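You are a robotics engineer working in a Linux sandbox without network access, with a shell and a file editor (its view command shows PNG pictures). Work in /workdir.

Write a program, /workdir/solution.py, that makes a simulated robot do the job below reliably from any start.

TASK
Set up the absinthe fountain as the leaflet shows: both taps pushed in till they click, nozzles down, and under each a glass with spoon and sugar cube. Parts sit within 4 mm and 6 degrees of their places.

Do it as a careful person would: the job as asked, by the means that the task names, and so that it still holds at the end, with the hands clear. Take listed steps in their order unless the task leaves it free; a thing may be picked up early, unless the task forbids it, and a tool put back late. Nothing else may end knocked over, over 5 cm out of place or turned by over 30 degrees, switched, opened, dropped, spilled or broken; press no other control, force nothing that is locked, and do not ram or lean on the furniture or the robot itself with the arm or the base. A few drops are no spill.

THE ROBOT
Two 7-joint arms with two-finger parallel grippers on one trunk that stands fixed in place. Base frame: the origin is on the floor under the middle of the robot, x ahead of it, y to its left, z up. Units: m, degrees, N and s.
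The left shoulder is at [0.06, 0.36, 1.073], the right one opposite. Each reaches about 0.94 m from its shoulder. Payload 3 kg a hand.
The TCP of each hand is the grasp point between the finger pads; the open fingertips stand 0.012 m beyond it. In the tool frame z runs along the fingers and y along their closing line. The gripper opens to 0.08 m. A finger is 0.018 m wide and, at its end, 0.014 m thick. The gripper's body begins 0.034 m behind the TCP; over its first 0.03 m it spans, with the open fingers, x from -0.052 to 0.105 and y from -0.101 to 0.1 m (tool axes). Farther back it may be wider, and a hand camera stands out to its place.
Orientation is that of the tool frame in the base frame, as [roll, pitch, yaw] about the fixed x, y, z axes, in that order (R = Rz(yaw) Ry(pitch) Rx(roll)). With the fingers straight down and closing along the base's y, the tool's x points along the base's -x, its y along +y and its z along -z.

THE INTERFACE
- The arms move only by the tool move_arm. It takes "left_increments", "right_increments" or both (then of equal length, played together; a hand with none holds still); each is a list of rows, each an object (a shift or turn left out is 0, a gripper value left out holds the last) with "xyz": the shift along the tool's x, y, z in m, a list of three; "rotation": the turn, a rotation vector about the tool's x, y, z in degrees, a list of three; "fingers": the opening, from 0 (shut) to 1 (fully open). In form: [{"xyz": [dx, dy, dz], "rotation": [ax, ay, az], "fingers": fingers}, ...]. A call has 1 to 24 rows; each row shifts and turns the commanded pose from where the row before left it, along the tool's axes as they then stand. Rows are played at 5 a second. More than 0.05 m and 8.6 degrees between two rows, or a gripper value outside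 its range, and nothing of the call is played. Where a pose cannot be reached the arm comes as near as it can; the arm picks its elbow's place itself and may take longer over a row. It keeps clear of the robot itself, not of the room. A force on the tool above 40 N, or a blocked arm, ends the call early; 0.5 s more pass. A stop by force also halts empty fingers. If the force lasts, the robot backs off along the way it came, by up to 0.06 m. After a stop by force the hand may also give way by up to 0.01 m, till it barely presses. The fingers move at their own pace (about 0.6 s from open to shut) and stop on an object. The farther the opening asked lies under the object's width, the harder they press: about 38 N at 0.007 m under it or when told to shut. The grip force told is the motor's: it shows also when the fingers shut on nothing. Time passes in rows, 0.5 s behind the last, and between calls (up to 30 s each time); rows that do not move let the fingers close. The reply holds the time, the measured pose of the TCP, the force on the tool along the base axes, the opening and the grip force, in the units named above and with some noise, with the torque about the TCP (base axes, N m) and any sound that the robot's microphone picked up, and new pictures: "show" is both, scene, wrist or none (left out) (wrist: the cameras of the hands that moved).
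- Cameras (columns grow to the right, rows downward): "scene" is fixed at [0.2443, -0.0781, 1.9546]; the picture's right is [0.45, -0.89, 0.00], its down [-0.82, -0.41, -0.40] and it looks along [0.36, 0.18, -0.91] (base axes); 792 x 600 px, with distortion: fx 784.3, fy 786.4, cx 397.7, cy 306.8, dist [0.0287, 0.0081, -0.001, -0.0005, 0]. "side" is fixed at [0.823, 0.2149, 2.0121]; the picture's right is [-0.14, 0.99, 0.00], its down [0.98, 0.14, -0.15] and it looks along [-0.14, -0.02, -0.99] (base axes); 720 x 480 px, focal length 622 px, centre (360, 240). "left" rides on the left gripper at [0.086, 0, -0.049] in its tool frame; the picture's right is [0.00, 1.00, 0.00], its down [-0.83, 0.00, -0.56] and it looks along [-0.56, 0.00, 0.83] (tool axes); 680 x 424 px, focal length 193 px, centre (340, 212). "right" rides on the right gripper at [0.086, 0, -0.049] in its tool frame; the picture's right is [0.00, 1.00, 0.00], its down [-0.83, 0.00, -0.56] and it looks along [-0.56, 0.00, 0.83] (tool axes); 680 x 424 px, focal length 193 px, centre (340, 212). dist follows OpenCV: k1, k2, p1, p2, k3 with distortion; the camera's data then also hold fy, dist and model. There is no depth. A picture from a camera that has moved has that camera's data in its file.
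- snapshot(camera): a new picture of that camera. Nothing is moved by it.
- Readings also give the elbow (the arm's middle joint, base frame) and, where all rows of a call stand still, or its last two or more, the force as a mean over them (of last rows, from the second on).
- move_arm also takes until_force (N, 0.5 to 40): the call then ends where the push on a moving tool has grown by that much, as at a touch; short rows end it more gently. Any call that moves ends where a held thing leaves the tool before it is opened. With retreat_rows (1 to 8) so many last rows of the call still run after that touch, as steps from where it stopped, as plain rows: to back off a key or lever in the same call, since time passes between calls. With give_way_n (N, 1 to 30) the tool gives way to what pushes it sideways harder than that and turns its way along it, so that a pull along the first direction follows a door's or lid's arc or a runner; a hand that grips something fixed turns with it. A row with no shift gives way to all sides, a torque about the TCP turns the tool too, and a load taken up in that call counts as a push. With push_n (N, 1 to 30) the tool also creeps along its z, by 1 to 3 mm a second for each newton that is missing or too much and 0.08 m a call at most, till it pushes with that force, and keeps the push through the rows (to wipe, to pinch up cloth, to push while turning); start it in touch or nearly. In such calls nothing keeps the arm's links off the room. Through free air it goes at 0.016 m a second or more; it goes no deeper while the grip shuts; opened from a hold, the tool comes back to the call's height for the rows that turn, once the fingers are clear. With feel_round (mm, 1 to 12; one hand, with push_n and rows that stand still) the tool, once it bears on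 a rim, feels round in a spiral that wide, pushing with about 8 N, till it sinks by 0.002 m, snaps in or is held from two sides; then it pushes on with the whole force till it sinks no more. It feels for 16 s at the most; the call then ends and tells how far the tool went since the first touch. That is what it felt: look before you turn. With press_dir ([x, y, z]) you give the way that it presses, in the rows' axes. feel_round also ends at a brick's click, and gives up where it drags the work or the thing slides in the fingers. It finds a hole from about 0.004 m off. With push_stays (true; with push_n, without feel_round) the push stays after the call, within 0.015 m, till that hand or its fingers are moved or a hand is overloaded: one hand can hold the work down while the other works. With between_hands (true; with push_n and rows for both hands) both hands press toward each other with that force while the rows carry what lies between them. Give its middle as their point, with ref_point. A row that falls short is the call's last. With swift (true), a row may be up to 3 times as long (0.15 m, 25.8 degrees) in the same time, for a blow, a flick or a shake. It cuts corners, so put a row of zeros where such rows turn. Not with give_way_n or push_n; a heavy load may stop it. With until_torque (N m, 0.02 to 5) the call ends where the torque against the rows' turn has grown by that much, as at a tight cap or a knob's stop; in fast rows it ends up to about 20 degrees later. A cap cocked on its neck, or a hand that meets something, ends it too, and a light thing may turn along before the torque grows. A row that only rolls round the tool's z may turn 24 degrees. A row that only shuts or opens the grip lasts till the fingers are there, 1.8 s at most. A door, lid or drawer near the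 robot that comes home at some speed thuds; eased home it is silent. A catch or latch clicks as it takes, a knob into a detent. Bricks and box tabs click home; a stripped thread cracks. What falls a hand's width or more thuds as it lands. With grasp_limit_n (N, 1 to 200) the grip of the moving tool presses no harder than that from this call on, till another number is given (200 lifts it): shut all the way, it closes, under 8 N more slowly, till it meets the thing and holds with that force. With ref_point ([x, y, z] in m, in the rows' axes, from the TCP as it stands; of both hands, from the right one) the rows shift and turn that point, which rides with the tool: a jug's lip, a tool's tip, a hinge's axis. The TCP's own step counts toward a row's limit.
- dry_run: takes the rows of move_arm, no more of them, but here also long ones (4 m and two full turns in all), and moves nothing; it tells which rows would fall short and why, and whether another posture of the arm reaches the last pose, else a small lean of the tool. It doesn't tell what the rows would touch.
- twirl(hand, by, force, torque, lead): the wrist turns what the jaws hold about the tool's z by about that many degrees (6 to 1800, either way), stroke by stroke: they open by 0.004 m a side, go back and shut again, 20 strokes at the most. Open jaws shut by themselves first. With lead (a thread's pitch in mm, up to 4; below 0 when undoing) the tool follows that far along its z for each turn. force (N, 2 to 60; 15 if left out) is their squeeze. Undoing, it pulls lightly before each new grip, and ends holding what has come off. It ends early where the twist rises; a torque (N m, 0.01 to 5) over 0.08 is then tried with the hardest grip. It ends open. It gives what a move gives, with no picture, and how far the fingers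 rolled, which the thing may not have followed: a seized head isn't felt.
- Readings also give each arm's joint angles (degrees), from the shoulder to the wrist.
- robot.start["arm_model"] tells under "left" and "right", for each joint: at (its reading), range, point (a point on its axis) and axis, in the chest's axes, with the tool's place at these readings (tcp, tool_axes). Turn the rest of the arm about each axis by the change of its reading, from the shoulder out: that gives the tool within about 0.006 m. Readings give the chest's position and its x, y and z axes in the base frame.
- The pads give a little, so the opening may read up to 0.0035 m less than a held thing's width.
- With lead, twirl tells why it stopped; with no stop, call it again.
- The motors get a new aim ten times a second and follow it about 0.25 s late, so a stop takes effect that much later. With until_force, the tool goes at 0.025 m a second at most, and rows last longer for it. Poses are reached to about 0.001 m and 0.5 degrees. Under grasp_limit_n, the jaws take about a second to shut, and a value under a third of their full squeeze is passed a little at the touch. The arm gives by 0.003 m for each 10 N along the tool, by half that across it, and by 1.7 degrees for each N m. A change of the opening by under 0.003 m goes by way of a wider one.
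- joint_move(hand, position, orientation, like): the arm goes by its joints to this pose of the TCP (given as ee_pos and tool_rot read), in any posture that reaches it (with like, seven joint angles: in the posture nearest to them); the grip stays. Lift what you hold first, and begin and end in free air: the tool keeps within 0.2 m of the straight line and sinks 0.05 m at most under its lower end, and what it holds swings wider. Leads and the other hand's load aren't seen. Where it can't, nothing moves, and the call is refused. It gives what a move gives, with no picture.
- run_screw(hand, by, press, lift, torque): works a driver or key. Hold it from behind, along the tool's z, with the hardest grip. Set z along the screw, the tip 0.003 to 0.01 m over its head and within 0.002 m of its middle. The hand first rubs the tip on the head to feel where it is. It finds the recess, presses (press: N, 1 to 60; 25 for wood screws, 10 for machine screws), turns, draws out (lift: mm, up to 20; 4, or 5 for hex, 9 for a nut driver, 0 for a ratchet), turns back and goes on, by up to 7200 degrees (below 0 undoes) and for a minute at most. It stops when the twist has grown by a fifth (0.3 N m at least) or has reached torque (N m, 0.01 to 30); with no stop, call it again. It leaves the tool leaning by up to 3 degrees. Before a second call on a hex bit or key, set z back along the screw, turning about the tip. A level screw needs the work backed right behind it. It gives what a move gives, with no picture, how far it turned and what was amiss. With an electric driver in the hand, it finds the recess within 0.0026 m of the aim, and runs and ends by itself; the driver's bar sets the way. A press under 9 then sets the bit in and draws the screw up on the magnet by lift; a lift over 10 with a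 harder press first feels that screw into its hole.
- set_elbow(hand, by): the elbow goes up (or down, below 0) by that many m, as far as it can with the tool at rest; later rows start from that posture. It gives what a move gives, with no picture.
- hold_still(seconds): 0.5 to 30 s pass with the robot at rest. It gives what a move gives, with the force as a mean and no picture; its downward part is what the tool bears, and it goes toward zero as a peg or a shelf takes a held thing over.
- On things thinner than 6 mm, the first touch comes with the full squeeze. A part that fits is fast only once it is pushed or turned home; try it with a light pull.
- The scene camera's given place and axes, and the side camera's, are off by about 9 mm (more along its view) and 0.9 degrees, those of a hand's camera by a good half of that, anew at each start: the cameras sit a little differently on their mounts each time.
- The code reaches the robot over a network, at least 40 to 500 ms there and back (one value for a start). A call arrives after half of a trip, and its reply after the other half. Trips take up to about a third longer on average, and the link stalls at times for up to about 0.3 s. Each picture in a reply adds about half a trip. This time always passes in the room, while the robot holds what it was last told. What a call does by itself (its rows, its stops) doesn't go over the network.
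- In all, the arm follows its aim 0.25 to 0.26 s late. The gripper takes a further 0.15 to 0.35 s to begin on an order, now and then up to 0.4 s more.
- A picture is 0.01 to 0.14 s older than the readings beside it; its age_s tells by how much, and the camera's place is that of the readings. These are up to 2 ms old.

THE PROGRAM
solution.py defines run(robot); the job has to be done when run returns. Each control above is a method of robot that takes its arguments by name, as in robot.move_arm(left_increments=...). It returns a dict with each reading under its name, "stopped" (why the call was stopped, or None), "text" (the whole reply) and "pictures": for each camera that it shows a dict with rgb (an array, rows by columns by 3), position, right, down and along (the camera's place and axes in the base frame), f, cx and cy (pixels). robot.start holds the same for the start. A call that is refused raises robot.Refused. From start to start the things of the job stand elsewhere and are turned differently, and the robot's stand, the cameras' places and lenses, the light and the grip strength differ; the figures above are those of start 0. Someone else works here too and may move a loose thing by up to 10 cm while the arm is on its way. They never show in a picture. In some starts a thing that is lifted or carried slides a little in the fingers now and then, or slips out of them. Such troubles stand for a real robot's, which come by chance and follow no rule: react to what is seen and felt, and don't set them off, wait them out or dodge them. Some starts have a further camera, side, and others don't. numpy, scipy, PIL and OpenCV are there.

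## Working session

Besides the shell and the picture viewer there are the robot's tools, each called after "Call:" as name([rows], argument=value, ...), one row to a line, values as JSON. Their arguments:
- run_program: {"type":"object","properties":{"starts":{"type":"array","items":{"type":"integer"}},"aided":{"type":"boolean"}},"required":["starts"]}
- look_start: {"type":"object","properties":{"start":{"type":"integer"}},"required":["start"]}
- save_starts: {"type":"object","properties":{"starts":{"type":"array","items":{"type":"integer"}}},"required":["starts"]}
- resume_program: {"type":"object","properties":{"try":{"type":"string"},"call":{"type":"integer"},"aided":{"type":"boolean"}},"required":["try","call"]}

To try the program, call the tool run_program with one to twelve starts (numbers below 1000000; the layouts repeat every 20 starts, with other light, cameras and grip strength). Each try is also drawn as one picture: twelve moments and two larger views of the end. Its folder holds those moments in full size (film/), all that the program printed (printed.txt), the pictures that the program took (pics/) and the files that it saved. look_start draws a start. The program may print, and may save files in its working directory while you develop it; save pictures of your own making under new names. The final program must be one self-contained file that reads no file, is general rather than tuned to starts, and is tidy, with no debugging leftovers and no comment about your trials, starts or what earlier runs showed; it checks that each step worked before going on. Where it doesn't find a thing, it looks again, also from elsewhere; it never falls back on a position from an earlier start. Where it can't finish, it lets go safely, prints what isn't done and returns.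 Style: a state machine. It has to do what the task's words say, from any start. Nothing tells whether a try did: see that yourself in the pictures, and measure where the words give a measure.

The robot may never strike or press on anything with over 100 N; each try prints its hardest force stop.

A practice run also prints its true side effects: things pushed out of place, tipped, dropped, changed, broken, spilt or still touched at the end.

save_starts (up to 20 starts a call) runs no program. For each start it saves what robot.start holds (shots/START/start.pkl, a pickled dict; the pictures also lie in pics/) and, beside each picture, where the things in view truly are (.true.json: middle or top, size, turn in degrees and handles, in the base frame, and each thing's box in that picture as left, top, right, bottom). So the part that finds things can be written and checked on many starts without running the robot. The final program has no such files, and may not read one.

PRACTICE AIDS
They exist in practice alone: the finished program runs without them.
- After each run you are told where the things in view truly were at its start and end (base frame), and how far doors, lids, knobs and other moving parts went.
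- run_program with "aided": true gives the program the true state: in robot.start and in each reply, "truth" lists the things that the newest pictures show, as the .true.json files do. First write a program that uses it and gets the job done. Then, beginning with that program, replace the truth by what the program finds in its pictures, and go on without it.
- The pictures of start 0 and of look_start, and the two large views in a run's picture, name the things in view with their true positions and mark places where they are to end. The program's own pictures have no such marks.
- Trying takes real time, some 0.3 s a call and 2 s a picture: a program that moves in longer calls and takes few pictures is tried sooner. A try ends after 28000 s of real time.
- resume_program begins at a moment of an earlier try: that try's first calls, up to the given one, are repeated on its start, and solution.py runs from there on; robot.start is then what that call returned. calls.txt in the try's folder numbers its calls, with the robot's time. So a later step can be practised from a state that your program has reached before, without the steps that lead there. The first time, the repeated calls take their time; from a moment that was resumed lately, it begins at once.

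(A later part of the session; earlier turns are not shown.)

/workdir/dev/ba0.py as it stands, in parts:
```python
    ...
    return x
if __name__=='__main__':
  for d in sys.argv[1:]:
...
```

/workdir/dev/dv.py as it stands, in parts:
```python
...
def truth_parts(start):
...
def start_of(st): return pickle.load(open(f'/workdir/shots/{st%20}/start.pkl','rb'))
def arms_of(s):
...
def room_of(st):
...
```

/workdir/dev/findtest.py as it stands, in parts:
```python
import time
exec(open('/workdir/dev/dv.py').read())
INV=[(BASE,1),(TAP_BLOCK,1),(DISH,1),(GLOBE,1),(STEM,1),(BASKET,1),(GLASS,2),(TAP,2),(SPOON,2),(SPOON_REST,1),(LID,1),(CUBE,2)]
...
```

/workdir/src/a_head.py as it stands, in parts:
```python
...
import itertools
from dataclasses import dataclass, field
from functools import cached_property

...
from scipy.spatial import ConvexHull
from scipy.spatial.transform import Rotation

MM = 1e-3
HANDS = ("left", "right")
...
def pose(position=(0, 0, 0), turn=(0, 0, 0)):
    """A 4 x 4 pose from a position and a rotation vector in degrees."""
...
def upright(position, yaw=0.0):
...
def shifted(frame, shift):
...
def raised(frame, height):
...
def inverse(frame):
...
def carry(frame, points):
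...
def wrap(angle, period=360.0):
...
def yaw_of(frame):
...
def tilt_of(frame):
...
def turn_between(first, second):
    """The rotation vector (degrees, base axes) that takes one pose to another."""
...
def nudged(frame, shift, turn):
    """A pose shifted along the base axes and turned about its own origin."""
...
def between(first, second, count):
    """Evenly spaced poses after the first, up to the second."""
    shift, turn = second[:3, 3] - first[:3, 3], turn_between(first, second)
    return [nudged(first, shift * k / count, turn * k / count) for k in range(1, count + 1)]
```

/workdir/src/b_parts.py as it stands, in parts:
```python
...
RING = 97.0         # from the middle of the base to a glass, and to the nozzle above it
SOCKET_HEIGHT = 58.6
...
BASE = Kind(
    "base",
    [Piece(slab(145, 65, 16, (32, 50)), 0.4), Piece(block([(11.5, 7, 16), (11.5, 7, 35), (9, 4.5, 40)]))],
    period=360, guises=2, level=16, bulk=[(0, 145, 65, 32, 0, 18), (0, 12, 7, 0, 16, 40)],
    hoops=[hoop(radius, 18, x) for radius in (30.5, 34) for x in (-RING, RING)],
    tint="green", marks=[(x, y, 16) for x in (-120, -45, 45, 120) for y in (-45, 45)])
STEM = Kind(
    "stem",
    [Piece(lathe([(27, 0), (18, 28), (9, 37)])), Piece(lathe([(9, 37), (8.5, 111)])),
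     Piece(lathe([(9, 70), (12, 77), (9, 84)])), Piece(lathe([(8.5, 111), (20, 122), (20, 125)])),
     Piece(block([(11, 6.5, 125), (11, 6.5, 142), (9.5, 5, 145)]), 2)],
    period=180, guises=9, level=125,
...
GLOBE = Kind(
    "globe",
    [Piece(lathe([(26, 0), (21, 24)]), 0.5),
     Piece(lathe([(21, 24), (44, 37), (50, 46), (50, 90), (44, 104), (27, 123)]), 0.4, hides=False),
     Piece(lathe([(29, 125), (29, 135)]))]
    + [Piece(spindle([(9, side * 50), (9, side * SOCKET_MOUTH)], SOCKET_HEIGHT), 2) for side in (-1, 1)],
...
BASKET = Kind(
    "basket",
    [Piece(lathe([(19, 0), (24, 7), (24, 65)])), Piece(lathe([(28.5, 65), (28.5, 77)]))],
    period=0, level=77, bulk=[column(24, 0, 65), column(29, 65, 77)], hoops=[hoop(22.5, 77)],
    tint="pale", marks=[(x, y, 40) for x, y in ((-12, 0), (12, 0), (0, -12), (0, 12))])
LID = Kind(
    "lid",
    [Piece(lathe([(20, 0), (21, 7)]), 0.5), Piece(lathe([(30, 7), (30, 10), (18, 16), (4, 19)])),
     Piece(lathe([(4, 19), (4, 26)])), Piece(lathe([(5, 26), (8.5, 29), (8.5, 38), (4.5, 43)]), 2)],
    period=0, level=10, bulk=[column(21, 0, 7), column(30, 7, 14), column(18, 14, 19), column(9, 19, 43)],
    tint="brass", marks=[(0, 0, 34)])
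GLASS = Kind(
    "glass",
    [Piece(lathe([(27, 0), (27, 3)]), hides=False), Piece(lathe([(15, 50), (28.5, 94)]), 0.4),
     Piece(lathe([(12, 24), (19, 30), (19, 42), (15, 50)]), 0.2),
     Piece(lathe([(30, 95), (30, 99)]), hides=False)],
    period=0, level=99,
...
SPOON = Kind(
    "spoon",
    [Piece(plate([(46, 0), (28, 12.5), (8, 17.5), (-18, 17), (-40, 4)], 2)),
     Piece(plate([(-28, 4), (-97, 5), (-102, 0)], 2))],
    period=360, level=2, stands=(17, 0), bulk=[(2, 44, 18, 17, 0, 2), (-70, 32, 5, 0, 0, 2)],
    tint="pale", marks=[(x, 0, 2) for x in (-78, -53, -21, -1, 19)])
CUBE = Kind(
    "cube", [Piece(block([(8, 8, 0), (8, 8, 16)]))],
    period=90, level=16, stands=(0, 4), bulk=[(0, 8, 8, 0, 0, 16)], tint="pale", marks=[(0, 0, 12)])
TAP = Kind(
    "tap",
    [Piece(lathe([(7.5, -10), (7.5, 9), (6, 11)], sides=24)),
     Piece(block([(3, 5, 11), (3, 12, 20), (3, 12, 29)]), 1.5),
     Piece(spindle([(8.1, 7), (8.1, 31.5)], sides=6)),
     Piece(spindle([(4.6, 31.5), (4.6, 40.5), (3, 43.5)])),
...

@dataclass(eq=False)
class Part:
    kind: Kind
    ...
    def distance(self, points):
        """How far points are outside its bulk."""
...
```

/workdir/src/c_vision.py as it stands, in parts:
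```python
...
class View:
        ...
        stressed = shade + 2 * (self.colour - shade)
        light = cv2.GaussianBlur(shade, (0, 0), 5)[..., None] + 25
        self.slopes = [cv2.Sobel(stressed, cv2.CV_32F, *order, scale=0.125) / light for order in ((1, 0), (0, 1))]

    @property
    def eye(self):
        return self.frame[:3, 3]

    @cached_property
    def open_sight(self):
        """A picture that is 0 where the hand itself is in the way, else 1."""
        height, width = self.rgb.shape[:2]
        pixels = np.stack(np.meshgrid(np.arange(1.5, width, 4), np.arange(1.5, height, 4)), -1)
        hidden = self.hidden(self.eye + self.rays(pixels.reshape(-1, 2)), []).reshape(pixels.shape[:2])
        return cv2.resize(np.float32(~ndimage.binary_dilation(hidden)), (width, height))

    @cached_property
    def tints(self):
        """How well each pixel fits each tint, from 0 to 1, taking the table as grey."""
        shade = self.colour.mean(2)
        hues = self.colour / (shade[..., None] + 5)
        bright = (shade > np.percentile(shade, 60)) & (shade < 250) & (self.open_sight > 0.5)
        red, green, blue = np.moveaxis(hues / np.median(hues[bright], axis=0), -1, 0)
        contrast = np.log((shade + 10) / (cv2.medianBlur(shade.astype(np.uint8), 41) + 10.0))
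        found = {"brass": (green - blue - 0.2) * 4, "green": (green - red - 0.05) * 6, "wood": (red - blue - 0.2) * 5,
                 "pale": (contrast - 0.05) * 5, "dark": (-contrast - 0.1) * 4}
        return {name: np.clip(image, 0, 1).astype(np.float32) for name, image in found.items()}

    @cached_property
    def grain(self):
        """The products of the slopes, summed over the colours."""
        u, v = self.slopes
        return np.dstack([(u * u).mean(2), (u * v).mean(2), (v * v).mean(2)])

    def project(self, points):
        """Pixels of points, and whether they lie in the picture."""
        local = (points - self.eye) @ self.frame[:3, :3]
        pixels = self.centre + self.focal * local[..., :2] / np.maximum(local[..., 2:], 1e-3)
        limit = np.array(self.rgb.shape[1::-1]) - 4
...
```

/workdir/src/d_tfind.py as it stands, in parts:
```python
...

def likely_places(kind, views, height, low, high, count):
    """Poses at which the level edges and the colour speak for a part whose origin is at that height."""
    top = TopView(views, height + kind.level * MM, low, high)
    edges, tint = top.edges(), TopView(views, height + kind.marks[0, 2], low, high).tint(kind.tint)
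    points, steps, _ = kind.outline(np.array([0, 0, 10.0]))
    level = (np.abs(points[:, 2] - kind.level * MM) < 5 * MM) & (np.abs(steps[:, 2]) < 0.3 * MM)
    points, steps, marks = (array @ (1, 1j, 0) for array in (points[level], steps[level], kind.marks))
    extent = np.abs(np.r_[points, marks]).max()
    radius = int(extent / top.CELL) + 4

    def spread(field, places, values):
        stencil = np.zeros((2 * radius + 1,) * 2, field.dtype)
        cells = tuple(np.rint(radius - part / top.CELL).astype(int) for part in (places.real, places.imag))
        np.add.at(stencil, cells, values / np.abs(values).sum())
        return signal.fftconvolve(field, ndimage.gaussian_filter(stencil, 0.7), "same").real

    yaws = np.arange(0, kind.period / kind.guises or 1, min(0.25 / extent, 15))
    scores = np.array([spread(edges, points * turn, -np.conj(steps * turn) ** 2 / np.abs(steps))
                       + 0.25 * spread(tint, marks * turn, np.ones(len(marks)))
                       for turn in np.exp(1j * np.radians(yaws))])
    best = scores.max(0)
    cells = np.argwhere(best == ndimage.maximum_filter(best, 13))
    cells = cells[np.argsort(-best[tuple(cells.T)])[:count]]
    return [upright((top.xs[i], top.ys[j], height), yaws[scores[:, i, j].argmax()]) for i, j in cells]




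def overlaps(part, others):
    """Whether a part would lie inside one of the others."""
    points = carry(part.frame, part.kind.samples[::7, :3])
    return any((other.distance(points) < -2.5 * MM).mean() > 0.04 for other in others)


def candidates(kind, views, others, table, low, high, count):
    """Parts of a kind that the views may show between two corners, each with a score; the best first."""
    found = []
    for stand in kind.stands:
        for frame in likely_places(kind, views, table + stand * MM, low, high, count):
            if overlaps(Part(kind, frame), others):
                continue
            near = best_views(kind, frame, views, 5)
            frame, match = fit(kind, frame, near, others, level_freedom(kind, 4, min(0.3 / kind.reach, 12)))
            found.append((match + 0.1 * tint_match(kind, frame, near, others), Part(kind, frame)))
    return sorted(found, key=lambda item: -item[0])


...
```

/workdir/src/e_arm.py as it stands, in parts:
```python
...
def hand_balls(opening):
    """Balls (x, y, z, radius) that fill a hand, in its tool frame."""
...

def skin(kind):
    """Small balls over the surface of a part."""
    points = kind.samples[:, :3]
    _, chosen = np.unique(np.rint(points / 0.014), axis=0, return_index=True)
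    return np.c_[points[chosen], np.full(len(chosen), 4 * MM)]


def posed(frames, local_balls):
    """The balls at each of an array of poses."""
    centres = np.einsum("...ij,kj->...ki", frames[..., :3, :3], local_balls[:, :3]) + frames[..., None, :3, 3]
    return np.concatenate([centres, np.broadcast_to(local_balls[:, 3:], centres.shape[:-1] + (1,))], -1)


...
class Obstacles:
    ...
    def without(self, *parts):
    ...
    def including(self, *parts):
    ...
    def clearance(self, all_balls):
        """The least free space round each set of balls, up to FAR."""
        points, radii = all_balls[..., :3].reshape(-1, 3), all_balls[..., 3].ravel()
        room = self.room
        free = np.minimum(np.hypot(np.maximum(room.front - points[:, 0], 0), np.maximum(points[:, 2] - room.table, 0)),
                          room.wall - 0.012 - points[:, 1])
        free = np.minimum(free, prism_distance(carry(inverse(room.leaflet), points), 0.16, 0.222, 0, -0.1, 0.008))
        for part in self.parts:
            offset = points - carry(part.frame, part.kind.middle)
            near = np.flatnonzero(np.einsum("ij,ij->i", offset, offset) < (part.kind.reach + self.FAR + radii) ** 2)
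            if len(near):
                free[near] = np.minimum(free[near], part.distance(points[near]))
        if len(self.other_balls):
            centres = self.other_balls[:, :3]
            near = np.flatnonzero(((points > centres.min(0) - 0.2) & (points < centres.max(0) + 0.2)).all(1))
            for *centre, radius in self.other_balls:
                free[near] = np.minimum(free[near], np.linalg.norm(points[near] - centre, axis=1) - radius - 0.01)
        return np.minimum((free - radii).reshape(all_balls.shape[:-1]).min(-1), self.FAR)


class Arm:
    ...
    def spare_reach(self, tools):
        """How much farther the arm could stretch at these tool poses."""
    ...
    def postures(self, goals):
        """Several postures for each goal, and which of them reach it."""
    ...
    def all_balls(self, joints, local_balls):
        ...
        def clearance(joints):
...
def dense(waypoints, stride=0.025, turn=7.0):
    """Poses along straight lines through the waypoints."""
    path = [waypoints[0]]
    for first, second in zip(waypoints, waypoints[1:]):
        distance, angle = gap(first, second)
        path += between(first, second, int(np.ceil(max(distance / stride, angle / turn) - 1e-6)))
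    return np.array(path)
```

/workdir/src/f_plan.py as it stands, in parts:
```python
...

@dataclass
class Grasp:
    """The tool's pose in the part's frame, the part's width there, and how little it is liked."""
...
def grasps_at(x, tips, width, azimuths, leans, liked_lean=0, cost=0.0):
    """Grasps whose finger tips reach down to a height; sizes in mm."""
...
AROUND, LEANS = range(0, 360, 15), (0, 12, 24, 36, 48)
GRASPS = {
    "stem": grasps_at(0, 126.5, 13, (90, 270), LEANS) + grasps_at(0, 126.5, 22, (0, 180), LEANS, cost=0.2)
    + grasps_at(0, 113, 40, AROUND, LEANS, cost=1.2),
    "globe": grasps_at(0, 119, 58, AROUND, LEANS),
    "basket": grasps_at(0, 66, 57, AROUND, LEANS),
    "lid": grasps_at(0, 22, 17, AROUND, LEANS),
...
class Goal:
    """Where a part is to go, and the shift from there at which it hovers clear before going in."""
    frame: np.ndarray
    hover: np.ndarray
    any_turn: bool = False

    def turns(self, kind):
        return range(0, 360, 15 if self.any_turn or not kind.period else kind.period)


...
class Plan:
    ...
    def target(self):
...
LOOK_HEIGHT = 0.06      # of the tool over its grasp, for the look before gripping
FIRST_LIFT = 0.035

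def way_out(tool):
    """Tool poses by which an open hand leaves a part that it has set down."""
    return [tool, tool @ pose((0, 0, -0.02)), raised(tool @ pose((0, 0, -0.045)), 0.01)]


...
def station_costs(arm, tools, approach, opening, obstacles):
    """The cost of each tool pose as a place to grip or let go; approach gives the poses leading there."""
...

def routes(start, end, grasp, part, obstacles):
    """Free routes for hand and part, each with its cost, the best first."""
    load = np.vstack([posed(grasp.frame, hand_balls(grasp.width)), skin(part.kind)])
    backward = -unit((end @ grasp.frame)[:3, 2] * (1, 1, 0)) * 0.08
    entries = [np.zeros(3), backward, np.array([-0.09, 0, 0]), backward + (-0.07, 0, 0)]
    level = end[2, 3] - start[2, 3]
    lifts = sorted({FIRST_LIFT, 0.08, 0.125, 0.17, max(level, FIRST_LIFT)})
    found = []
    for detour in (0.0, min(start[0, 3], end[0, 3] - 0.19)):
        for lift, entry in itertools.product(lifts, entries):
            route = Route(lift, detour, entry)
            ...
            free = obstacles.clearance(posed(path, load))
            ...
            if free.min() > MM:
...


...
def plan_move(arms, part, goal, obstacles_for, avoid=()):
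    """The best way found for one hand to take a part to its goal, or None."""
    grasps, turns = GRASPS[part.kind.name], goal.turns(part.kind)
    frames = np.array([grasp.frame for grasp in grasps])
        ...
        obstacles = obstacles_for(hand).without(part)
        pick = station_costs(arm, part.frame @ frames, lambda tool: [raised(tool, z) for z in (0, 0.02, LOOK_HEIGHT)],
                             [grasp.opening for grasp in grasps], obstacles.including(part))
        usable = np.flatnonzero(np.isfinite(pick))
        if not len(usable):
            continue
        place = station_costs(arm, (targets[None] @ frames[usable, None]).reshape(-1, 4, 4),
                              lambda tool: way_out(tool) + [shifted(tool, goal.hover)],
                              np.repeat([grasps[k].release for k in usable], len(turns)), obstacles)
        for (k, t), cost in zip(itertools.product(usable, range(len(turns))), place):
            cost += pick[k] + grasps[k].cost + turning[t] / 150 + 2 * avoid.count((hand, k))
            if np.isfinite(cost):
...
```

```bash
cd /workdir; python3 - <<'E'
s=open('src/d_tfind.py').read()
s=s.replace('''    points = carry(part.frame, part.kind.samples[::7, :3])
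''','''    points = part.kind.samples[::7, :3]
    points = carry(part.frame, points[points[:, 2] > -5 * MM])
''')
s=s.replace('''        for frame in likely_places(kind, views, table + stand * MM, low, high, count):
            if overlaps(Part(kind, frame), others):
                continue
''','''        places = likely_places(kind, views, table + stand * MM, low, high)
        for frame in itertools.islice((frame for frame in places if not overlaps(Part(kind, frame), others)), count):
''')
s=s.replace("def likely_places(kind, views, height, low, high, count):","def likely_places(kind, views, height, low, high):")
s=s.replace("[:count]]\n    return [upright","[:60]]\n    return [upright")
open('src/d_tfind.py','w').write(s)
E
export OMP_NUM_THREADS=1; (python3 dev/findtest.py 21 22 24 25 26 > /tmp/f1 &  python3 dev/findtest.py 28 31 33 35 36 > /tmp/f2; wait); cat /tmp/f1 /tmp/f2 | sed 's/base.*glass/../; s/spoon [^;]*;[^;]*;[^;]*;//'
```

```text
21 t35 .. 0.44(-0.1,-0.7,-0.2;0) 0.42(-0.2,0.2,-0.2;0) |0.14; tap 0.42(0.2,0.1,-0.2;-0) 0.35(0.2,-0.5,-0.2;-2) |0.10;   rest 0.42(0.4,-0.6,-0.2;0); lid 0.51(0.9,0.8,-0.2;0) |0.12; cube 0.57(0.9,-0.7,-0.2;1) 0.53(0.4,-0.6,-0.2;-1) |0.20
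22 t35 .. 0.44(-0.9,-0.5,-0.6;0) 0.40(-0.1,0.5,-0.6;0) |0.15; tap 0.37(-0.4,-0.2,-0.6;0) 0.35(0.3,-0.2,-0.6;1) |0.08;   rest 0.39(0.7,-0.3,-0.6;0) |0.08; lid 0.44(-0.2,0.7,-0.6;0) |0.15; cube 0.54(0.1,0.5,-0.6;-1) 0.51(-0.0,0.5,-0.6;-4) |0.20
24 t35 .. 0.38(-1.6,0.2,-0.5;0) 0.37(-0.1,1.3,-0.5;0) |0.14; tap 0.42(0.8,-0.6,-0.5;-0) 0.42(-0.1,-0.4,-0.5;0) |0.10;   rest 0.35(0.2,0.6,-0.5;1) |0.07; lid 0.53(-0.5,0.1,-0.5;0) |0.12; cube 0.62(-0.0,-0.2,-0.5;-0) 0.51(0.5,0.4,-0.5;-2) |0.34
25 t39 .. 0.47(-1.4,0.3,0.4;0) 0.46(-0.8,-0.1,0.4;0) |0.14; tap 0.46(0.8,-0.6,0.4;-0) 0.42(1.0,-0.6,0.4;-1) |0.10;   rest 0.42(0.8,-0.2,0.4;-0); lid 0.52(0.2,0.6,0.4;0) |0.13; cube 0.62(0.1,-0.4,0.4;-1) 0.59(0.7,0.8,0.4;1) |0.33
26 t39 .. 0.41(-0.1,0.7,0.1;0) 0.41(-0.8,1.5,0.1;0) |0.16; tap 0.44(0.1,-0.2,0.1;-0) 0.41(-0.1,-0.3,0.1;-1) |0.10;   rest 0.38(0.1,-0.1,0.1;0); lid 0.51(0.3,0.8,0.1;0) |0.12; cube 0.58(0.1,-0.1,0.1;-0) 0.51(0.6,0.3,0.1;-1) |0.23
28 t35 .. 0.46(-0.7,0.3,0.6;0) 0.44(-1.8,0.4,0.6;0) |0.15; tap 0.44(0.6,-0.3,0.6;-0) 0.43(0.2,-0.2,0.6;1) |0.12;   rest 0.41(0.2,0.6,0.6;-1); lid 0.55(0.5,0.0,0.6;0) |0.12; cube 0.56(-0.2,0.1,0.6;0) 0.55(-0.4,0.2,0.6;1) |0.32
31 t39 .. 0.41(-0.2,0.7,0.9;0) 0.39(-0.3,-0.7,0.9;0) |0.14; tap 0.43(-0.1,-0.3,0.9;-0) 0.40(0.2,-0.3,0.9;-0) |0.10;   rest 0.37(0.9,0.0,0.9;0); lid 0.55(0.2,0.1,0.9;0) |0.12; cube 0.55(0.5,-0.5,0.9;0) 0.52(0.5,-0.4,0.9;1) |0.22
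33 t37 .. 0.43(-1.1,-0.5,-0.1;0) 0.42(-0.0,-0.4,-0.1;0) |0.13; tap 0.42(0.3,0.7,-0.1;-0) 0.42(0.9,0.5,-0.1;-1) |0.10;   rest 0.39(0.4,0.7,-0.1;0); lid 0.38(0.8,0.9,-0.1;0) |0.12; cube 0.53(0.8,-0.7,-0.1;-1) 0.51(0.2,0.3,-0.1;1) |0.29
35 t40 .. 0.42(-1.0,-0.1,0.5;0) 0.38(-0.8,-0.7,0.5;0) |0.15; tap 0.39(0.3,-0.2,0.5;-2) 0.37(0.1,0.3,0.5;0) |0.08;   rest 0.36(-0.2,-0.1,0.5;-0) |0.07; lid 0.35(0.1,0.3,0.5;0) |0.12; cube 0.53(0.6,-0.0,0.5;1) 0.50(-0.3,0.3,0.5;0) |0.28
36 t40 .. 0.42(-1.0,0.2,0.1;0) 0.37(-1.6,-0.0,0.1;0) |0.15; tap 0.43(0.1,0.4,0.1;-0) 0.42(0.6,0.0,0.1;-1) |0.11;   rest 0.33(0.7,0.1,0.1;-0); lid 0.51(-0.1,0.7,0.1;0) |0.11; cube 0.55(0.6,-0.6,0.1;0) 0.51(0.6,0.4,0.1;-1) |0.23
```

```bash
cd /workdir; df -h /workdir | tail -1; free -g | head -2; python3 - <<'E'
s=open('src/f_plan.py').read()
s=s.replace('''GRASPS = {
''','''GRASPS = {
    "base": grasps_at(0, 22, 14, (0, 180), (0, 7, 14, 24)) + grasps_at(0, 22, 23, (90, 270), (0, 7, 14, 24), cost=0.1),
''')
s=s.replace('''    hover: np.ndarray
    any_turn: bool = False

    def turns(self, kind):
        return range(0, 360, 15 if self.any_turn or not kind.period else kind.period)
''','''    hover: np.ndarray
    step: "Step" = None
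''')
s=s.replace("grasps, turns = GRASPS[part.kind.name], goal.turns(part.kind)","grasps, turns = GRASPS[part.kind.name], range(0, 360, part.kind.period or 15)")
s=s.replace("lifts = sorted({FIRST_LIFT, 0.08, 0.125, 0.17, max(level, FIRST_LIFT)})","lifts = sorted({FIRST_LIFT, 0.08, 0.125, 0.17, max(level, FIRST_LIFT)})")
open('src/f_plan.py','w').write(s)
E
cat > src/f_steps.py <<'E'
# ---------------------------------------------------------------- the steps of the leaflet

@dataclass(eq=False)
class Step:
    """One part of the set-up.

    offset:  its pose in the frame of the step that bears it
    hover:   the shift, in its own frame, at which it is clear of that
    loose:   it only lies there, so nothing guides it to its place
    """
    name: str
    kind: Kind
    host: "Step"
    offset: np.ndarray
    hover: tuple
    loose: bool = False
    part: Part = None

    def ideal(self, base):
        return self.host.ideal(base) @ self.offset if self.host else base

    def goal(self, base):
        frame = self.ideal(base)
        if self.host and self.host.part:
            on_host = self.host.part.frame @ self.offset
            frame = between(frame, on_host, 2)[0] if self.loose else on_host
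        return Goal(frame, frame[:3, :3] @ self.hover * MM, self)


def leaflet_steps():
    """The steps in their order. The round end of the base is on the right, the spoons point away."""
    def above(height, x=0.0, yaw=0.0):
        return upright((x * MM, 0, height * MM), yaw)

    base = Step("base", BASE, None, np.eye(4), (0, 0, 8))
    stem = Step("stem", STEM, base, above(16), (0, 0, 34))
    globe = Step("globe", GLOBE, stem, above(125), (0, 0, 30))
    basket = Step("basket", BASKET, globe, above(70), (0, 0, 75))
    lid = Step("lid", LID, basket, above(70), (0, 0, 20))
    glasses, spoons, cubes, taps = [], [], [], []
    for side, x, yaw in (("left", -RING, 0), ("right", RING, 180)):
        glasses.append(Step(f"{side} glass", GLASS, base, above(16, x, 90), (0, 0, 14)))
        spoons.append(Step(f"{side} spoon", SPOON, glasses[-1], above(99), (0, 0, 14), loose=True))
        cubes.append(Step(f"{side} cube", CUBE, spoons[-1], above(2), (0, 0, 12), loose=True))
        taps.append(Step(f"{side} tap", TAP, globe, above(SOCKET_HEIGHT, x, yaw), (-20, 0, 0)))
    return [base, stem, globe, basket, lid, *glasses, *spoons, *cubes, *taps]


class Planner:
    """Chooses the next move: straight to the leaflet's place if it can, else by way of a free spot."""

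    def __init__(self, arms, parked, room, parts, steps):
        self.arms, self.parked, self.room, self.parts, self.steps = arms, parked, room, parts, steps
        self.base = next(part for part in parts if part.kind is BASE)
        self.failed = []

    def obstacles(self, hand, parts=None):
        other, = (balls for name, balls in self.parked.items() if name != hand)
        return Obstacles(self.room, self.parts if parts is None else parts, other)

    def loose(self, kind):
        return [part for part in self.parts if part.kind is kind and not part.placed]

    def scene_before(self, kind, base):
        """The parts as they will stand when the turn of a kind has come."""
        earlier = list(itertools.takewhile(lambda step: step.kind is not kind, self.steps))
        return ([Part(step.kind, step.ideal(base)) for step in earlier]
                + [part for part in self.parts if all(part.kind is not step.kind for step in earlier)])

    def direct(self, part, goal, parts=None):
        return plan_move(self.arms, part, goal, lambda hand: self.obstacles(hand, parts), self.failed)

    def roomy_spots(self, part, goal, parts):
        """Goals on the table at which both hands may get at a part, the likeliest first."""
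        room, yaw = self.room, yaw_of(goal.frame)
        frames = np.array([upright((x, y, room.table), yaw)
                           for x in np.arange(room.front + 0.035, room.back - 0.04, 0.03)
                           for y in np.arange(room.right + 0.05, room.wall - 0.1, 0.03)])
        obstacles = Obstacles(replace(room, table=0), parts).without(part)
        grip = GRASPS[part.kind.name][0].frame[2, 3]
        free = obstacles.clearance(posed(frames, skin(part.kind)))
        around = obstacles.clearance(posed(frames, np.array([[0, 0, grip, 0.03], [-0.02, 0, grip + 0.09, 0.07]]))[:, :, None])
        stretch = [np.linalg.norm(frames[:, :2, 3] - arm.shoulder[:2], axis=1) for arm in self.arms.values()]
        cost = np.maximum(np.max(stretch, axis=0) - 0.72, 0) / 0.05 + (Obstacles.FAR - around).sum(1) / 0.03
        cost += np.linalg.norm(frames[:, :2, 3] - goal.frame[:2, 3], axis=1)
        return [Goal(frames[k], np.array([0, 0, 0.014])) for k in np.argsort(cost) if free[k] > 0.015]

    def staged(self, part, goal, later):
        """The first of two moves that take a part to a goal; the second must work in the later scene."""
        spots = [step.goal(self.base.frame) for step in self.due() if step is not goal.step and step.kind is part.kind]
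        if 0 in part.kind.stands and part.kind is not SPOON:
            spots = self.roomy_spots(part, goal, self.parts + later)[:40]
        found = []
        for spot in spots:
            waiting = Part(part.kind, spot.frame)
            second = self.direct(waiting, goal, [other for other in later if other is not part])
            first = second and self.direct(part, replace(spot, step=None))
            if first:
                found.append((first.cost + second.cost, first))
            if len(found) == 3:
                break
        return min(found, key=lambda item: item[0], default=(0, None))[1]

    def tap_reach(self, bases):
        """The reach that the arms would have to spare at the taps, for each pose of the base."""
        grasps = np.array([grasp.frame for grasp in GRASPS["tap"] if tilt_of(grasp.frame) > 140])
        tools = [(bases @ step.ideal(np.eye(4)))[:, None] @ grasps for step in self.steps if step.kind is TAP]
        return np.min([np.max([arm.spare_reach(side).max(1) for arm in self.arms.values()], axis=0) for side in tools], axis=0)

    def base_stands_well(self):
        return abs(wrap(yaw_of(self.base.frame) + 90)) < 30 and self.tap_reach(self.base.frame[None])[0] > 8 * MM

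    def resite_base(self):
        """A move that turns the base the leaflet's way and brings it within reach."""
        shifts = np.arange(-0.12, 0.121, 0.01)
        sites = np.array([upright(self.base.position + (x, y, 0), yaw)
                          for x in shifts for y in shifts for yaw in range(-102, -77, 6)])
        reach = self.tap_reach(sites)
        sites, reach = sites[reach > 12 * MM], reach[reach > 12 * MM]
        free = Obstacles(replace(self.room, table=0), self.parts).without(self.base).clearance(posed(sites, skin(BASE)))
        cost = (np.maximum(0.03 - reach, 0) / 0.01 + (Obstacles.FAR - free) / 0.01
                + np.linalg.norm(sites[:, :3, 3] - self.base.position, axis=1) / 0.04)
        plans = (self.direct(self.base, Goal(sites[k], np.array([0, 0, 8 * MM]), self.steps[0]))
                 for k in np.argsort(cost)[:60:3] if free[k] > 5 * MM)
        return next(filter(None, plans), None)

    def clear_ahead(self):
        """A move that takes a part away from where the fountain would shut it in."""
        for step in self.steps[5::2]:
            later = self.scene_before(step.kind, self.base.frame)
            for part in self.loose(step.kind):
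                if all(pick_costs(arm, part, self.obstacles(hand, later)).min() > 2 for hand, arm in self.arms.items()):
                    plan = self.staged(part, step.goal(self.base.frame), later)
                    if plan:
                        return plan
        return None

    def due(self):
        """The open steps of the kind whose turn it is."""
        waiting = [step for step in self.steps if not step.part]
        return [step for step in waiting if step.kind is waiting[0].kind]

    def next_move(self):
        due = self.due()
        if due[0].kind is BASE:
            return self.resite_base()
        plan = self.clear_ahead() if due[0].kind is STEM else None
        if plan:
            return plan
        goals, parts = [step.goal(self.base.frame) for step in due], self.loose(due[0].kind)
        plans = {(part, goal.step): self.direct(part, goal) for part in parts for goal in goals}

        def cost(pair):
            return plans[pair].cost if plans[pair] else 10

        for pairs in sorted((list(zip(order, due)) for order in itertools.permutations(parts)),
                            key=lambda pairs: sum(map(cost, pairs))):
            for part, step in sorted(pairs, key=cost, reverse=due[0].kind is SPOON):
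                plan = plans[part, step] or self.staged(part, step.goal(self.base.frame), self.parts)
                if plan:
                    return plan
        return None


E
python3 - <<'E'
s=open('/workdir/src/f_plan.py').read()
s=s.replace('''        pick = station_costs(arm, part.frame @ frames, lambda tool: [raised(tool, z) for z in (0, 0.02, LOOK_HEIGHT)],
                             [grasp.opening for grasp in grasps], obstacles.including(part))
''','''        pick = pick_costs(arm, part, obstacles)
''')
s=s.replace('''def routes(start''','''def pick_costs(arm, part, obstacles):
    """The cost of each grasp of a part where it stands."""
    grasps = GRASPS[part.kind.name]
    return station_costs(arm, part.frame @ np.array([grasp.frame for grasp in grasps]),
                         lambda tool: [raised(tool, z) for z in (0, 0.02, LOOK_HEIGHT)],
                         [grasp.opening for grasp in grasps], obstacles.without(part).including(part))


def routes(start''')
s=s.replace("2 * avoid.count((hand, k))","2 * avoid.count((hand, grasps[k]))")
s=s.replace("@dataclass\nclass Grasp","@dataclass(eq=False)\nclass Grasp")
open('/workdir/src/f_plan.py','w').write(s)
s=open('/workdir/src/a_head.py').read().replace("import dataclass, field","import dataclass, field, replace");open('/workdir/src/a_head.py','w').write(s)
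E
cat > dev/plantest.py <<'E'
import time
exec(open('/workdir/dev/dv.py').read())
def desc(p):
    t=p.part.frame@p.grasp.frame;u=p.target@p.grasp.frame
    az=lambda t:np.degrees(np.arctan2(-t[1,0],-t[0,0]))
    n=p.goal.step.name.replace('left ','l').replace('right ','r')[:4] if p.goal.step else '~'+p.part.kind.name[:3]
    at='' if p.goal.step and p.part.kind is not BASE else '@%.2f,%.2f'%tuple(p.target[:2,3])
    return f"{n}{at}:{p.hand[0].upper()}{180-tilt_of(t):.0f}({az(t):.0f}>{az(u):.0f}){p.cost:.1f}"
PJ={'left':[19,-35,-13,150,-9,64,12],'right':[-19,-35,13,150,9,64,-12]}
def simulate(st,P):
    arms=arms_of(start_of(st));room=room_of(st)
    parked={h:arms[h].all_balls(np.array([PJ[h]],float),hand_balls(.08))[0] for h in HANDS}
    S=leaflet_steps();pl=Planner(arms,parked,room,P,S);out=[];t=time.time()
    out.append('[%.0f]'%(pl.tap_reach(pl.base.frame[None])[0]*1e3))
    if pl.base_stands_well(): S[0].part=pl.base;pl.base.placed=True
    while pl.due() and len(out)<25:
        p=pl.next_move()
        if not p:
            s=pl.due()[0];out.append(s.name.upper()+'!!');part=pl.loose(s.kind)[0];g=s.goal(pl.base.frame)
        else: out.append(desc(p));part=p.part;g=p.goal
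        part.frame=g.frame
        if g.step: g.step.part=part;part.placed=True
    print(st,' '.join(out),'t%.0f'%(time.time()-t),flush=True)
if __name__=='__main__':
  for st in map(int,sys.argv[1:]): simulate(st,truth_parts(st))
E
export OMP_NUM_THREADS=1; (timeout 560 python3 dev/plantest.py 0 1 2 3 4 5 6 7 8 9 > /tmp/f1 2>&1 &  timeout 560 python3 dev/plantest.py 10 11 12 13 14 15 16 17 18 19 > /tmp/f2 2>&1; wait); cat /tmp/f1 /tmp/f2
```

```text
/dev/vda        252G  2.0G   80G   3% /
               total        used        free      shared  buff/cache   available
Mem:               3           0           3           0           0           3
0 [69] stem:L36(5>-5)2.9 glob:L0(-96>-65)2.6 bask:L0(175>175)2.5 lid:L0(55>55)2.0 rgla:R36(45>55)3.0 lgla:L36(-38>-65)3.7 lspo:L10(14>-5)3.8 rspo:L10(14>-5)3.2 rcub:R48(-98>-95)3.7 lcub:L24(-106>-95)4.6 ltap:L24(-3>-95)2.8 rtap:L24(-3>85)2.8 t40
1 [8] base@0.76,0.10:L0(-76>-102)1.4 stem:L0(-64>-102)1.8 glob:L0(90>18)3.1 bask:L12(-14>-12)2.9 lid:L12(50>48)2.4 rgla:R36(98>93)1.9 ~gla@0.62,-0.01:R12(3>3)2.0 lgla:L36(-87>-87)3.1 lspo:L10(3>-12)3.7 rspo:L10(3>-12)3.1 rcub:R24(35>78)3.6 LEFT CUBE!! rtap:R24(15>78)2.7 ltap:L18(15>-102)3.1 t154
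2 [38] ~cub@0.56,-0.14:L0(175>180)2.6 stem:L0(43>90)2.6 glob:L0(-153>-75)2.9 bask:L0(-65>-60)2.9 lid:L12(-27>-30)1.8 rgla:R36(55>60)2.3 lgla:L36(-45>-60)3.7 lspo:L10(-3>-0)3.5 rspo:L10(-3>-0)3.0 lcub:L48(90>90)4.3 rcub:L24(5>90)5.3 ltap:L24(1>-90)2.7 rtap:L14(1>90)3.8 t57
3 [75] ~cub@0.56,0.34:L12(-172>-176)3.3 stem:L0(-71>-86)1.7 glob:L0(-47>19)2.8 bask:L12(67>64)2.7 lid:L48(-164>-161)4.5 rgla:R36(73>79)2.0 lgla:L36(-68>-71)3.3 lspo:L10(-5>4)3.6 rspo:L10(-5>4)3.0 lcub:L24(-86>-86)3.4 rcub:R48(-98>-86)4.2 ltap:L24(8>-86)3.2 rtap:L24(8>94)3.3 t63
4 [47] ~cub@0.56,-0.10:L36(-151>179)3.8 stem:L0(-131>-91)2.1 glob:L0(-145>-106)2.7 bask:L0(86>74)2.7 lid:L0(55>59)2.0 rgla:R36(54>59)2.2 ~gla@0.62,0.02:R0(155>149)1.0 lgla:L36(-76>-76)3.0 lspo:L0(10>-1)3.9 rspo:R10(10>-1)3.1 rcub:R24(154>89)4.0 lcub:L24(-91>-91)4.0 ltap:L24(1>-91)2.9 rtap:R24(1>89)3.1 t81
10 [21] stem:L12(-18>-86)3.1 glob:L0(-56>-56)2.5 bask:L0(-58>-56)2.6 lid:L12(-51>-56)1.8 rgla:L36(33>49)2.1 lgla:L36(-36>-56)3.8 lspo:L10(2>4)3.6 rspo:L10(2>4)3.1 lcub:L24(-31>-86)4.9 RIGHT CUBE!! ltap:L24(-16>-86)2.8 rtap:L10(-16>94)5.1 t50
11 [-7] base@0.79,0.19:L0(-76>-102)1.4 stem:L0(43>78)2.4 glob:L0(-52>-72)2.8 bask:L12(-31>-27)2.5 lid:L12(-46>-42)1.9 rgla:R36(61>63)3.1 lgla:L36(-56>-72)3.5 lspo:L20(-26>-12)3.8 rspo:L10(-26>-12)3.1 rcub:R48(-128>-102)3.8 lcub:L24(2>-102)5.7 ltap:L24(4>-102)3.0 rtap:L24(4>78)3.1 t40
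12 [33] stem:L0(-163>-88)2.6 glob:L0(-156>-73)3.0 bask:L0(-83>-88)3.0 lid:L0(47>47)2.3 lgla:L36(-57>-58)3.4 rgla:R48(35>32)3.3 lspo:L10(9>2)3.6 rspo:L10(9>2)3.0 lcub:L36(-25>-88)4.9 ~cub@0.56,0.10:R0(105>92)2.4 rcub:L24(92>92)6.4 ltap:L24(5>-88)2.8 rtap:L14(5>92)3.9 t41
```

```bash
cd /workdir; export OMP_NUM_THREADS=1; python3 -m cProfile -s cumtime dev/plantest.py 4 2>&1 | head -45 | cut -c1-160
```

```text
4 [47] ~cub@0.56,-0.10:L36(-151>179)3.8 stem:L0(-131>-91)2.1 glob:L0(-145>-106)2.7 bask:L0(86>74)2.7 lid:L0(55>59)2.0 rgla:R36(54>59)2.2 ~gla@0.62,0.02:R0(155>1
         29260543 function calls (29232064 primitive calls) in 104.502 seconds

   Ordered by: cumulative time

   ncalls  tottime  percall  cumtime  percall filename:lineno(function)
    893/1    0.098    0.000  104.518  104.518 {built-in method builtins.exec}
        1    0.000    0.000  104.518  104.518 plantest.py:1(<module>)
        1    0.001    0.001  100.825  100.825 plantest.py:10(simulate)
       14    0.001    0.000  100.790    7.199 <string>:1286(next_move)
       37    0.002    0.000   96.976    2.621 <string>:1213(direct)
       37    0.253    0.007   96.974    2.621 <string>:1102(plan_move)
    12486   20.073    0.002   48.035    0.004 <string>:790(clearance)
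        2    0.000    0.000   41.338   20.669 <string>:1231(staged)
      153    0.257    0.002   40.922    0.267 <string>:1045(station_costs)
      151    0.274    0.002   36.591    0.242 <string>:1073(routes)
    24126    6.326    0.000   31.813    0.001 <string>:851(step)
       93    0.009    0.000   27.374    0.294 <string>:1065(pick_costs)
        2    0.000    0.000   21.054   10.527 <string>:1270(clear_ahead)
      186    0.267    0.001   17.810    0.096 <string>:870(follow)
      266    0.044    0.000   14.949    0.056 <string>:862(postures)
    24316   11.022    0.000   14.642    0.001 <string>:830(forward)
    50932    1.719    0.000   11.290    0.000 <string>:336(distance)
     3962    0.156    0.000    9.714    0.002 <string>:936(dense)
   954967    4.605    0.000    8.960    0.000 _linalg.py:2623(norm)
   165772    6.955    0.000    6.955    0.000 <string>:227(prism_distance)
   259583    0.199    0.000    6.909    0.000 einsumfunc.py:1057(einsum)
   259583    6.709    0.000    6.709    0.000 {built-in method numpy._core._multiarray_umath.c_einsum}
    17006    0.818    0.000    6.114    0.000 <string>:94(between)
    33768    2.001    0.000    5.973    0.000 <string>:77(turn_between)
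  1318548    5.285    0.000    5.285    0.000 {method 'reduce' of 'numpy.ufunc' objects}
    12453    0.622    0.000    5.279    0.000 <string>:761(posed)
       82    0.008    0.000    4.890    0.060 __init__.py:1(<module>)
    57897    2.394    0.000    4.607    0.000 numeric.py:2373(isclose)
49069/48510    0.032    0.000    3.737    0.000 {built-in method builtins.all}
    16762    0.130    0.000    3.702    0.000 <string>:82(gap)
       33    0.000    0.000    3.689    0.112 <string>:1275(<genexpr>)
    24128    1.069    0.000    2.721    0.000 numeric.py:1556(cross)
    99091    0.649    0.000    2.499    0.000 <string>:87(nudged)
    63420    0.130    0.000    2.469    0.000 <string>:53(inverse)
    63420    1.230    0.000    2.326    0.000 _linalg.py:557(inv)
   410332    1.592    0.000    2.227    0.000 _twodim_base_impl.py:176(eye)
    24126    1.524    0.000    2.194    0.000 _linalg.py:382(solve)
   109458    1.660    0.000    2.177    0.000 <string>:25(pose)
   256804    2.157    0.000    2.157    0.000 <string>:57(carry)
```

```bash
cd /workdir; python3 - <<'E'
s=open('src/a_head.py').read()
s=s.replace('''    shift, turn = second[:3, 3] - first[:3, 3], turn_between(first, second)
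    return [nudged(first, shift * k / count, turn * k / count) for k in range(1, count + 1)]
''','''    shares = np.arange(1, count + 1)[:, None] / count
    frames = shifted(np.tile(first, (count, 1, 1)), shares * (second[:3, 3] - first[:3, 3]))
    frames[:, :3, :3] = Rotation.from_rotvec(shares * turn_between(first, second), degrees=True).as_matrix() @ first[:3, :3]
    return frames
''')
s=s.replace("from functools import cached_property","from functools import cache, cached_property")
open('src/a_head.py','w').write(s)
s=open('src/e_arm.py').read()
s=s.replace('''        path += between(first, second, int(np.ceil(max(distance / stride, angle / turn) - 1e-6)))
''','''        count = int(np.ceil(max(distance / stride, angle / turn) - 1e-6))
        if count:
            path.extend(between(first, second, count))
''')
s=s.replace('''def skin(kind):''','''@cache
def skin(kind):''')
s=s.replace('''    centres = np.einsum("...ij,kj->...ki", frames[..., :3, :3], local_balls[:, :3]) + frames[..., None, :3, 3]
    return np.concatenate([centres, np.broadcast_to(local_balls[:, 3:], centres.shape[:-1] + (1,))], -1)
''','''    centres = local_balls[..., :3] @ np.swapaxes(frames[..., :3, :3], -1, -2) + frames[..., None, :3, 3]
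    return np.concatenate([centres, np.broadcast_to(local_balls[..., 3:], centres.shape[:-1] + (1,))], -1)
''')
i=s.index("        for part in self.parts:\n            offset");j=s.index("        return np.minimum((free - radii)")
s=s[:i]+'''        squares = np.einsum("ij,ij->i", points, points)

        def distances(centre):
            return np.sqrt(np.abs(squares - points @ (2 * centre) + centre @ centre))

        for part in self.parts:
            near = np.flatnonzero(distances(carry(part.frame, part.kind.middle)) - radii < part.kind.reach + self.FAR)
            if len(near):
                free[near] = np.minimum(free[near], part.distance(points[near]))
        if len(self.other_balls):
            centres, sizes = self.other_balls[:, :3], self.other_balls[:, 3] + 0.01
            near = np.flatnonzero(((points > centres.min(0) - 0.18) & (points < centres.max(0) + 0.18)).all(1))
            free[near] = np.minimum(free[near], (cdist(points[near], centres) - sizes).min(1))
'''+s[j:]
open('src/e_arm.py','w').write(s)
s=open('src/a_head.py').read().replace("from scipy.spatial.transform","from scipy.spatial.distance import cdist\nfrom scipy.spatial.transform");open('src/a_head.py','w').write(s)
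s=open('src/b_parts.py').read().replace("@dataclass\nclass Kind","@dataclass(eq=False)\nclass Kind");open('src/b_parts.py','w').write(s)

s=open('src/f_plan.py').read()
i=s.index("def way_out(tool)");j=s.index("def routes(start")
s=s[:i]+'''def way_in(tools):
    """Tool poses by which an open hand comes down on a part."""
    return [raised(tools, height) for height in (LOOK_HEIGHT, 0.02, 0)]


def way_out(tools):
    """Tool poses by which an open hand leaves a part that it has set down."""
    return [tools, tools @ pose((0, 0, -0.02)), raised(tools @ pose((0, 0, -0.045)), 0.01)]


def tightness(clearance):
    """A cost that grows as the free space runs out."""
    return np.where(clearance < MM, np.inf, 1.5 * (1 - np.clip(clearance / 0.015, 0, 1)) ** 2)


def station_costs(arm, ways, openings, obstacles):
    """The cost of gripping or letting go by each of some ways; a way is a few tool poses."""
    ways = np.stack(ways, 1)
    _, first, back = np.unique(ways.round(5).reshape(len(ways), -1) + 0.0, axis=0, return_index=True, return_inverse=True)
    ways, openings = ways[first], np.asarray(openings)[first]
    spare = arm.spare_reach(ways).min(1)
    costs = np.where(spare > 4 * MM, (1 - np.minimum(spare / 0.04, 1)) ** 2, np.inf)
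    for opening in np.unique(openings[np.isfinite(costs)]):
        chosen = np.isfinite(costs) & (openings == opening)
        costs[chosen] += tightness(obstacles.clearance(posed(ways[chosen], hand_balls(opening))).min(1))
    chosen = np.isfinite(costs)
    if chosen.any():
        joints, reached = arm.postures(ways[chosen, 0])
        leeway = np.where(reached, arm.leeway(joints), 0).max(1)
        costs[chosen] += np.where(leeway > 0, (1 - np.minimum(leeway / 25, 1)) ** 2, np.inf)
    return costs[back.ravel()]


def pick_costs(arm, part, obstacles):
    """The cost of each grasp of a part where it stands."""
    grasps = GRASPS[part.kind.name]
    return station_costs(arm, way_in(part.frame @ np.array([grasp.frame for grasp in grasps])),
                         [grasp.opening for grasp in grasps], obstacles.without(part).including(part))


'''+s[j:]
s=s.replace('''        place = station_costs(arm, (targets[None] @ frames[usable, None]).reshape(-1, 4, 4),
                              lambda tool: way_out(tool) + [shifted(tool, goal.hover)],
''','''        tools = (targets[None] @ frames[usable, None]).reshape(-1, 4, 4)
        place = station_costs(arm, way_out(tools) + [shifted(tools, goal.hover)],
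''')
open('src/f_plan.py','w').write(s)

s=open('src/f_steps.py').read()
i=s.index("    def tap_reach");j=s.index("    def resite_base")
s=s[:i]+'''    @cached_property
    def working_poses(self):
        """For the spoons, cubes and taps: the tool poses, in the base's frame, that are clear of the fountain."""
        found, site = [], upright((self.room.front + 0.1, 0, self.room.table), -90)
        for step in self.steps[7:]:
            kind, frame = step.kind, step.ideal(site)
            tools = np.array([frame @ upright((0, 0, 0), turn) @ grasp.frame
                              for turn in range(0, 360, kind.period) for grasp in GRASPS[kind.name]])
            built = Obstacles(self.room, [part for part in self.scene_before(kind, site) if part not in self.parts])
            ways = np.stack(way_out(tools) + [shifted(tools, frame[:3, :3] @ step.hover * MM)], 1)
            free = built.clearance(posed(ways, hand_balls(GRASPS[kind.name][0].release))).min(1)
            found.append(inverse(site) @ ways[free > min(free.max() - MM, 4 * MM)][:, [0, -1]])
        return found

    def spare_reach(self, sites):
        """The reach that the arms would have to spare where it is tightest, for each pose of the base."""
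        return np.min([np.max([arm.spare_reach(sites[:, None, None] @ tools).min(2).max(1) for arm in self.arms.values()], axis=0)
                       for tools in self.working_poses], axis=0)

    def base_stands_well(self):
        return abs(wrap(yaw_of(self.base.frame) + 90)) < 30 and self.spare_reach(self.base.frame[None])[0] > 8 * MM

'''+s[j:]
s=s.replace("self.tap_reach(sites)","self.spare_reach(sites)")
open('src/f_steps.py','w').write(s)
s=open('dev/plantest.py').read().replace('tap_reach','spare_reach');open('dev/plantest.py','w').write(s)
E
cat > /tmp/t2.py <<'E'
import sys
sys.argv=sys.argv[:1]
exec(open('/workdir/dev/plantest.py').read())
for st in range(20):
    P=truth_parts(st);arms=arms_of(start_of(st));room=room_of(st);S=leaflet_steps();pl=Planner(arms,{},room,P,S)
    B=pl.base.frame
    if st==0:
        for s,t in zip(S[7:],pl.working_poses): print(s.name,[(round(180-tilt_of(x)),round(np.degrees(np.arctan2(x[1,2],x[0,2]))-90)) for x in t[::2,0]])
    if yaw_of(B)>0: B=B@upright((0,0,0),180)
    print(st,B[:2,3],round(yaw_of(B)),[[round(arm.spare_reach(B@t).min(1).max()*1e3) for arm in arms.values()] for t in pl.working_poses])
E
python3 /tmp/t2.py
```

```text
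left spoon [(10, 0), (20, 0), (30, 0), (40, 0), (0, -90), (10, 0), (20, 0), (30, 0), (40, 0)]
right spoon [(10, 0), (20, 0), (30, 0), (40, 0), (0, -90), (10, 0), (20, 0), (30, 0), (40, 0)]
left cube [(36, -90), (48, -90), (60, -90), (48, -90), (60, -90), (36, -90), (48, -90), (60, -90), (48, -90), (60, -90)]
right cube [(36, 90), (48, 90), (60, 90), (48, 90), (60, 90), (36, 90), (48, 90), (60, 90), (48, 90), (60, 90)]
left tap [(14, -90), (24, -90), (36, -90), (44, -90)]
right tap [(14, 90), (24, 90), (36, 90), (44, 90)]
0 [0.76 0.23] -95 [[279, -63], [257, 94], [80, -287], [39, 41], [88, -229], [59, 26]]
1 [0.76 0.1 ] -76 [[269, 97], [138, 173], [159, -134], [-92, 10], [155, -101], [-42, 10]]
2 [0.78 0.23] -90 [[267, -53], [225, 89], [80, -282], [0, 8], [81, -229], [26, -4]]
3 [0.73 0.22] -86 [[320, -4], [257, 131], [145, -235], [28, 39], [144, -184], [60, 29]]
4 [0.75 0.17] -91 [[290, 11], [230, 151], [112, -219], [2, 65], [111, -166], [32, 54]]
5 [0.75 0.1 ] -90 [[281, 62], [200, 191], [119, -169], [-32, 85], [120, -120], [4, 78]]
6 [0.82 0.09] -96 [[204, 7], [148, 142], [26, -224], [-79, 48], [25, -173], [-51, 38]]
7 [0.79 0.25] -91 [[255, -85], [225, 61], [60, -313], [5, -11], [65, -259], [27, -25]]
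8 [0.74 0.11] -93 [[288, 55], [218, 194], [117, -175], [-12, 104], [117, -122], [21, 95]]
9 [0.75 0.16] -99 [[273, -17], [245, 143], [78, -239], [25, 92], [83, -180], [46, 77]]
10 [0.79 0.22] -86 [[265, -38], [204, 89], [88, -271], [-24, -12], [87, -223], [6, -21]]
11 [0.79 0.19] -76 [[269, 19], [162, 108], [131, -214], [-71, -42], [131, -177], [-28, -43]]
12 [0.79 0.25] -88 [[262, -73], [220, 64], [74, -304], [-4, -20], [75, -252], [21, -32]]
13 [0.73 0.19] -94 [[309, -10], [268, 144], [119, -235], [44, 83], [122, -177], [70, 69]]
14 [0.76 0.17] -83 [[290, 27], [201, 142], [132, -207], [-30, 21], [133, -162], [8, 16]]
15 [0.81 0.21] -90 [[239, -60], [194, 76], [53, -291], [-31, -12], [54, -240], [-5, -23]]
16 [0.78 0.1 ] -96 [[240, 25], [183, 165], [62, -205], [-45, 79], [61, -152], [-16, 69]]
17 [0.8  0.07] -93 [[221, 37], [149, 163], [53, -196], [-82, 55], [54, -147], [-49, 48]]
18 [0.8  0.14] -90 [[242, 5], [174, 132], [71, -227], [-55, 28], [71, -179], [-23, 20]]
19 [0.77 0.11] -88 [[268, 50], [182, 171], [108, -182], [-49, 56], [109, -136], [-12, 50]]
```

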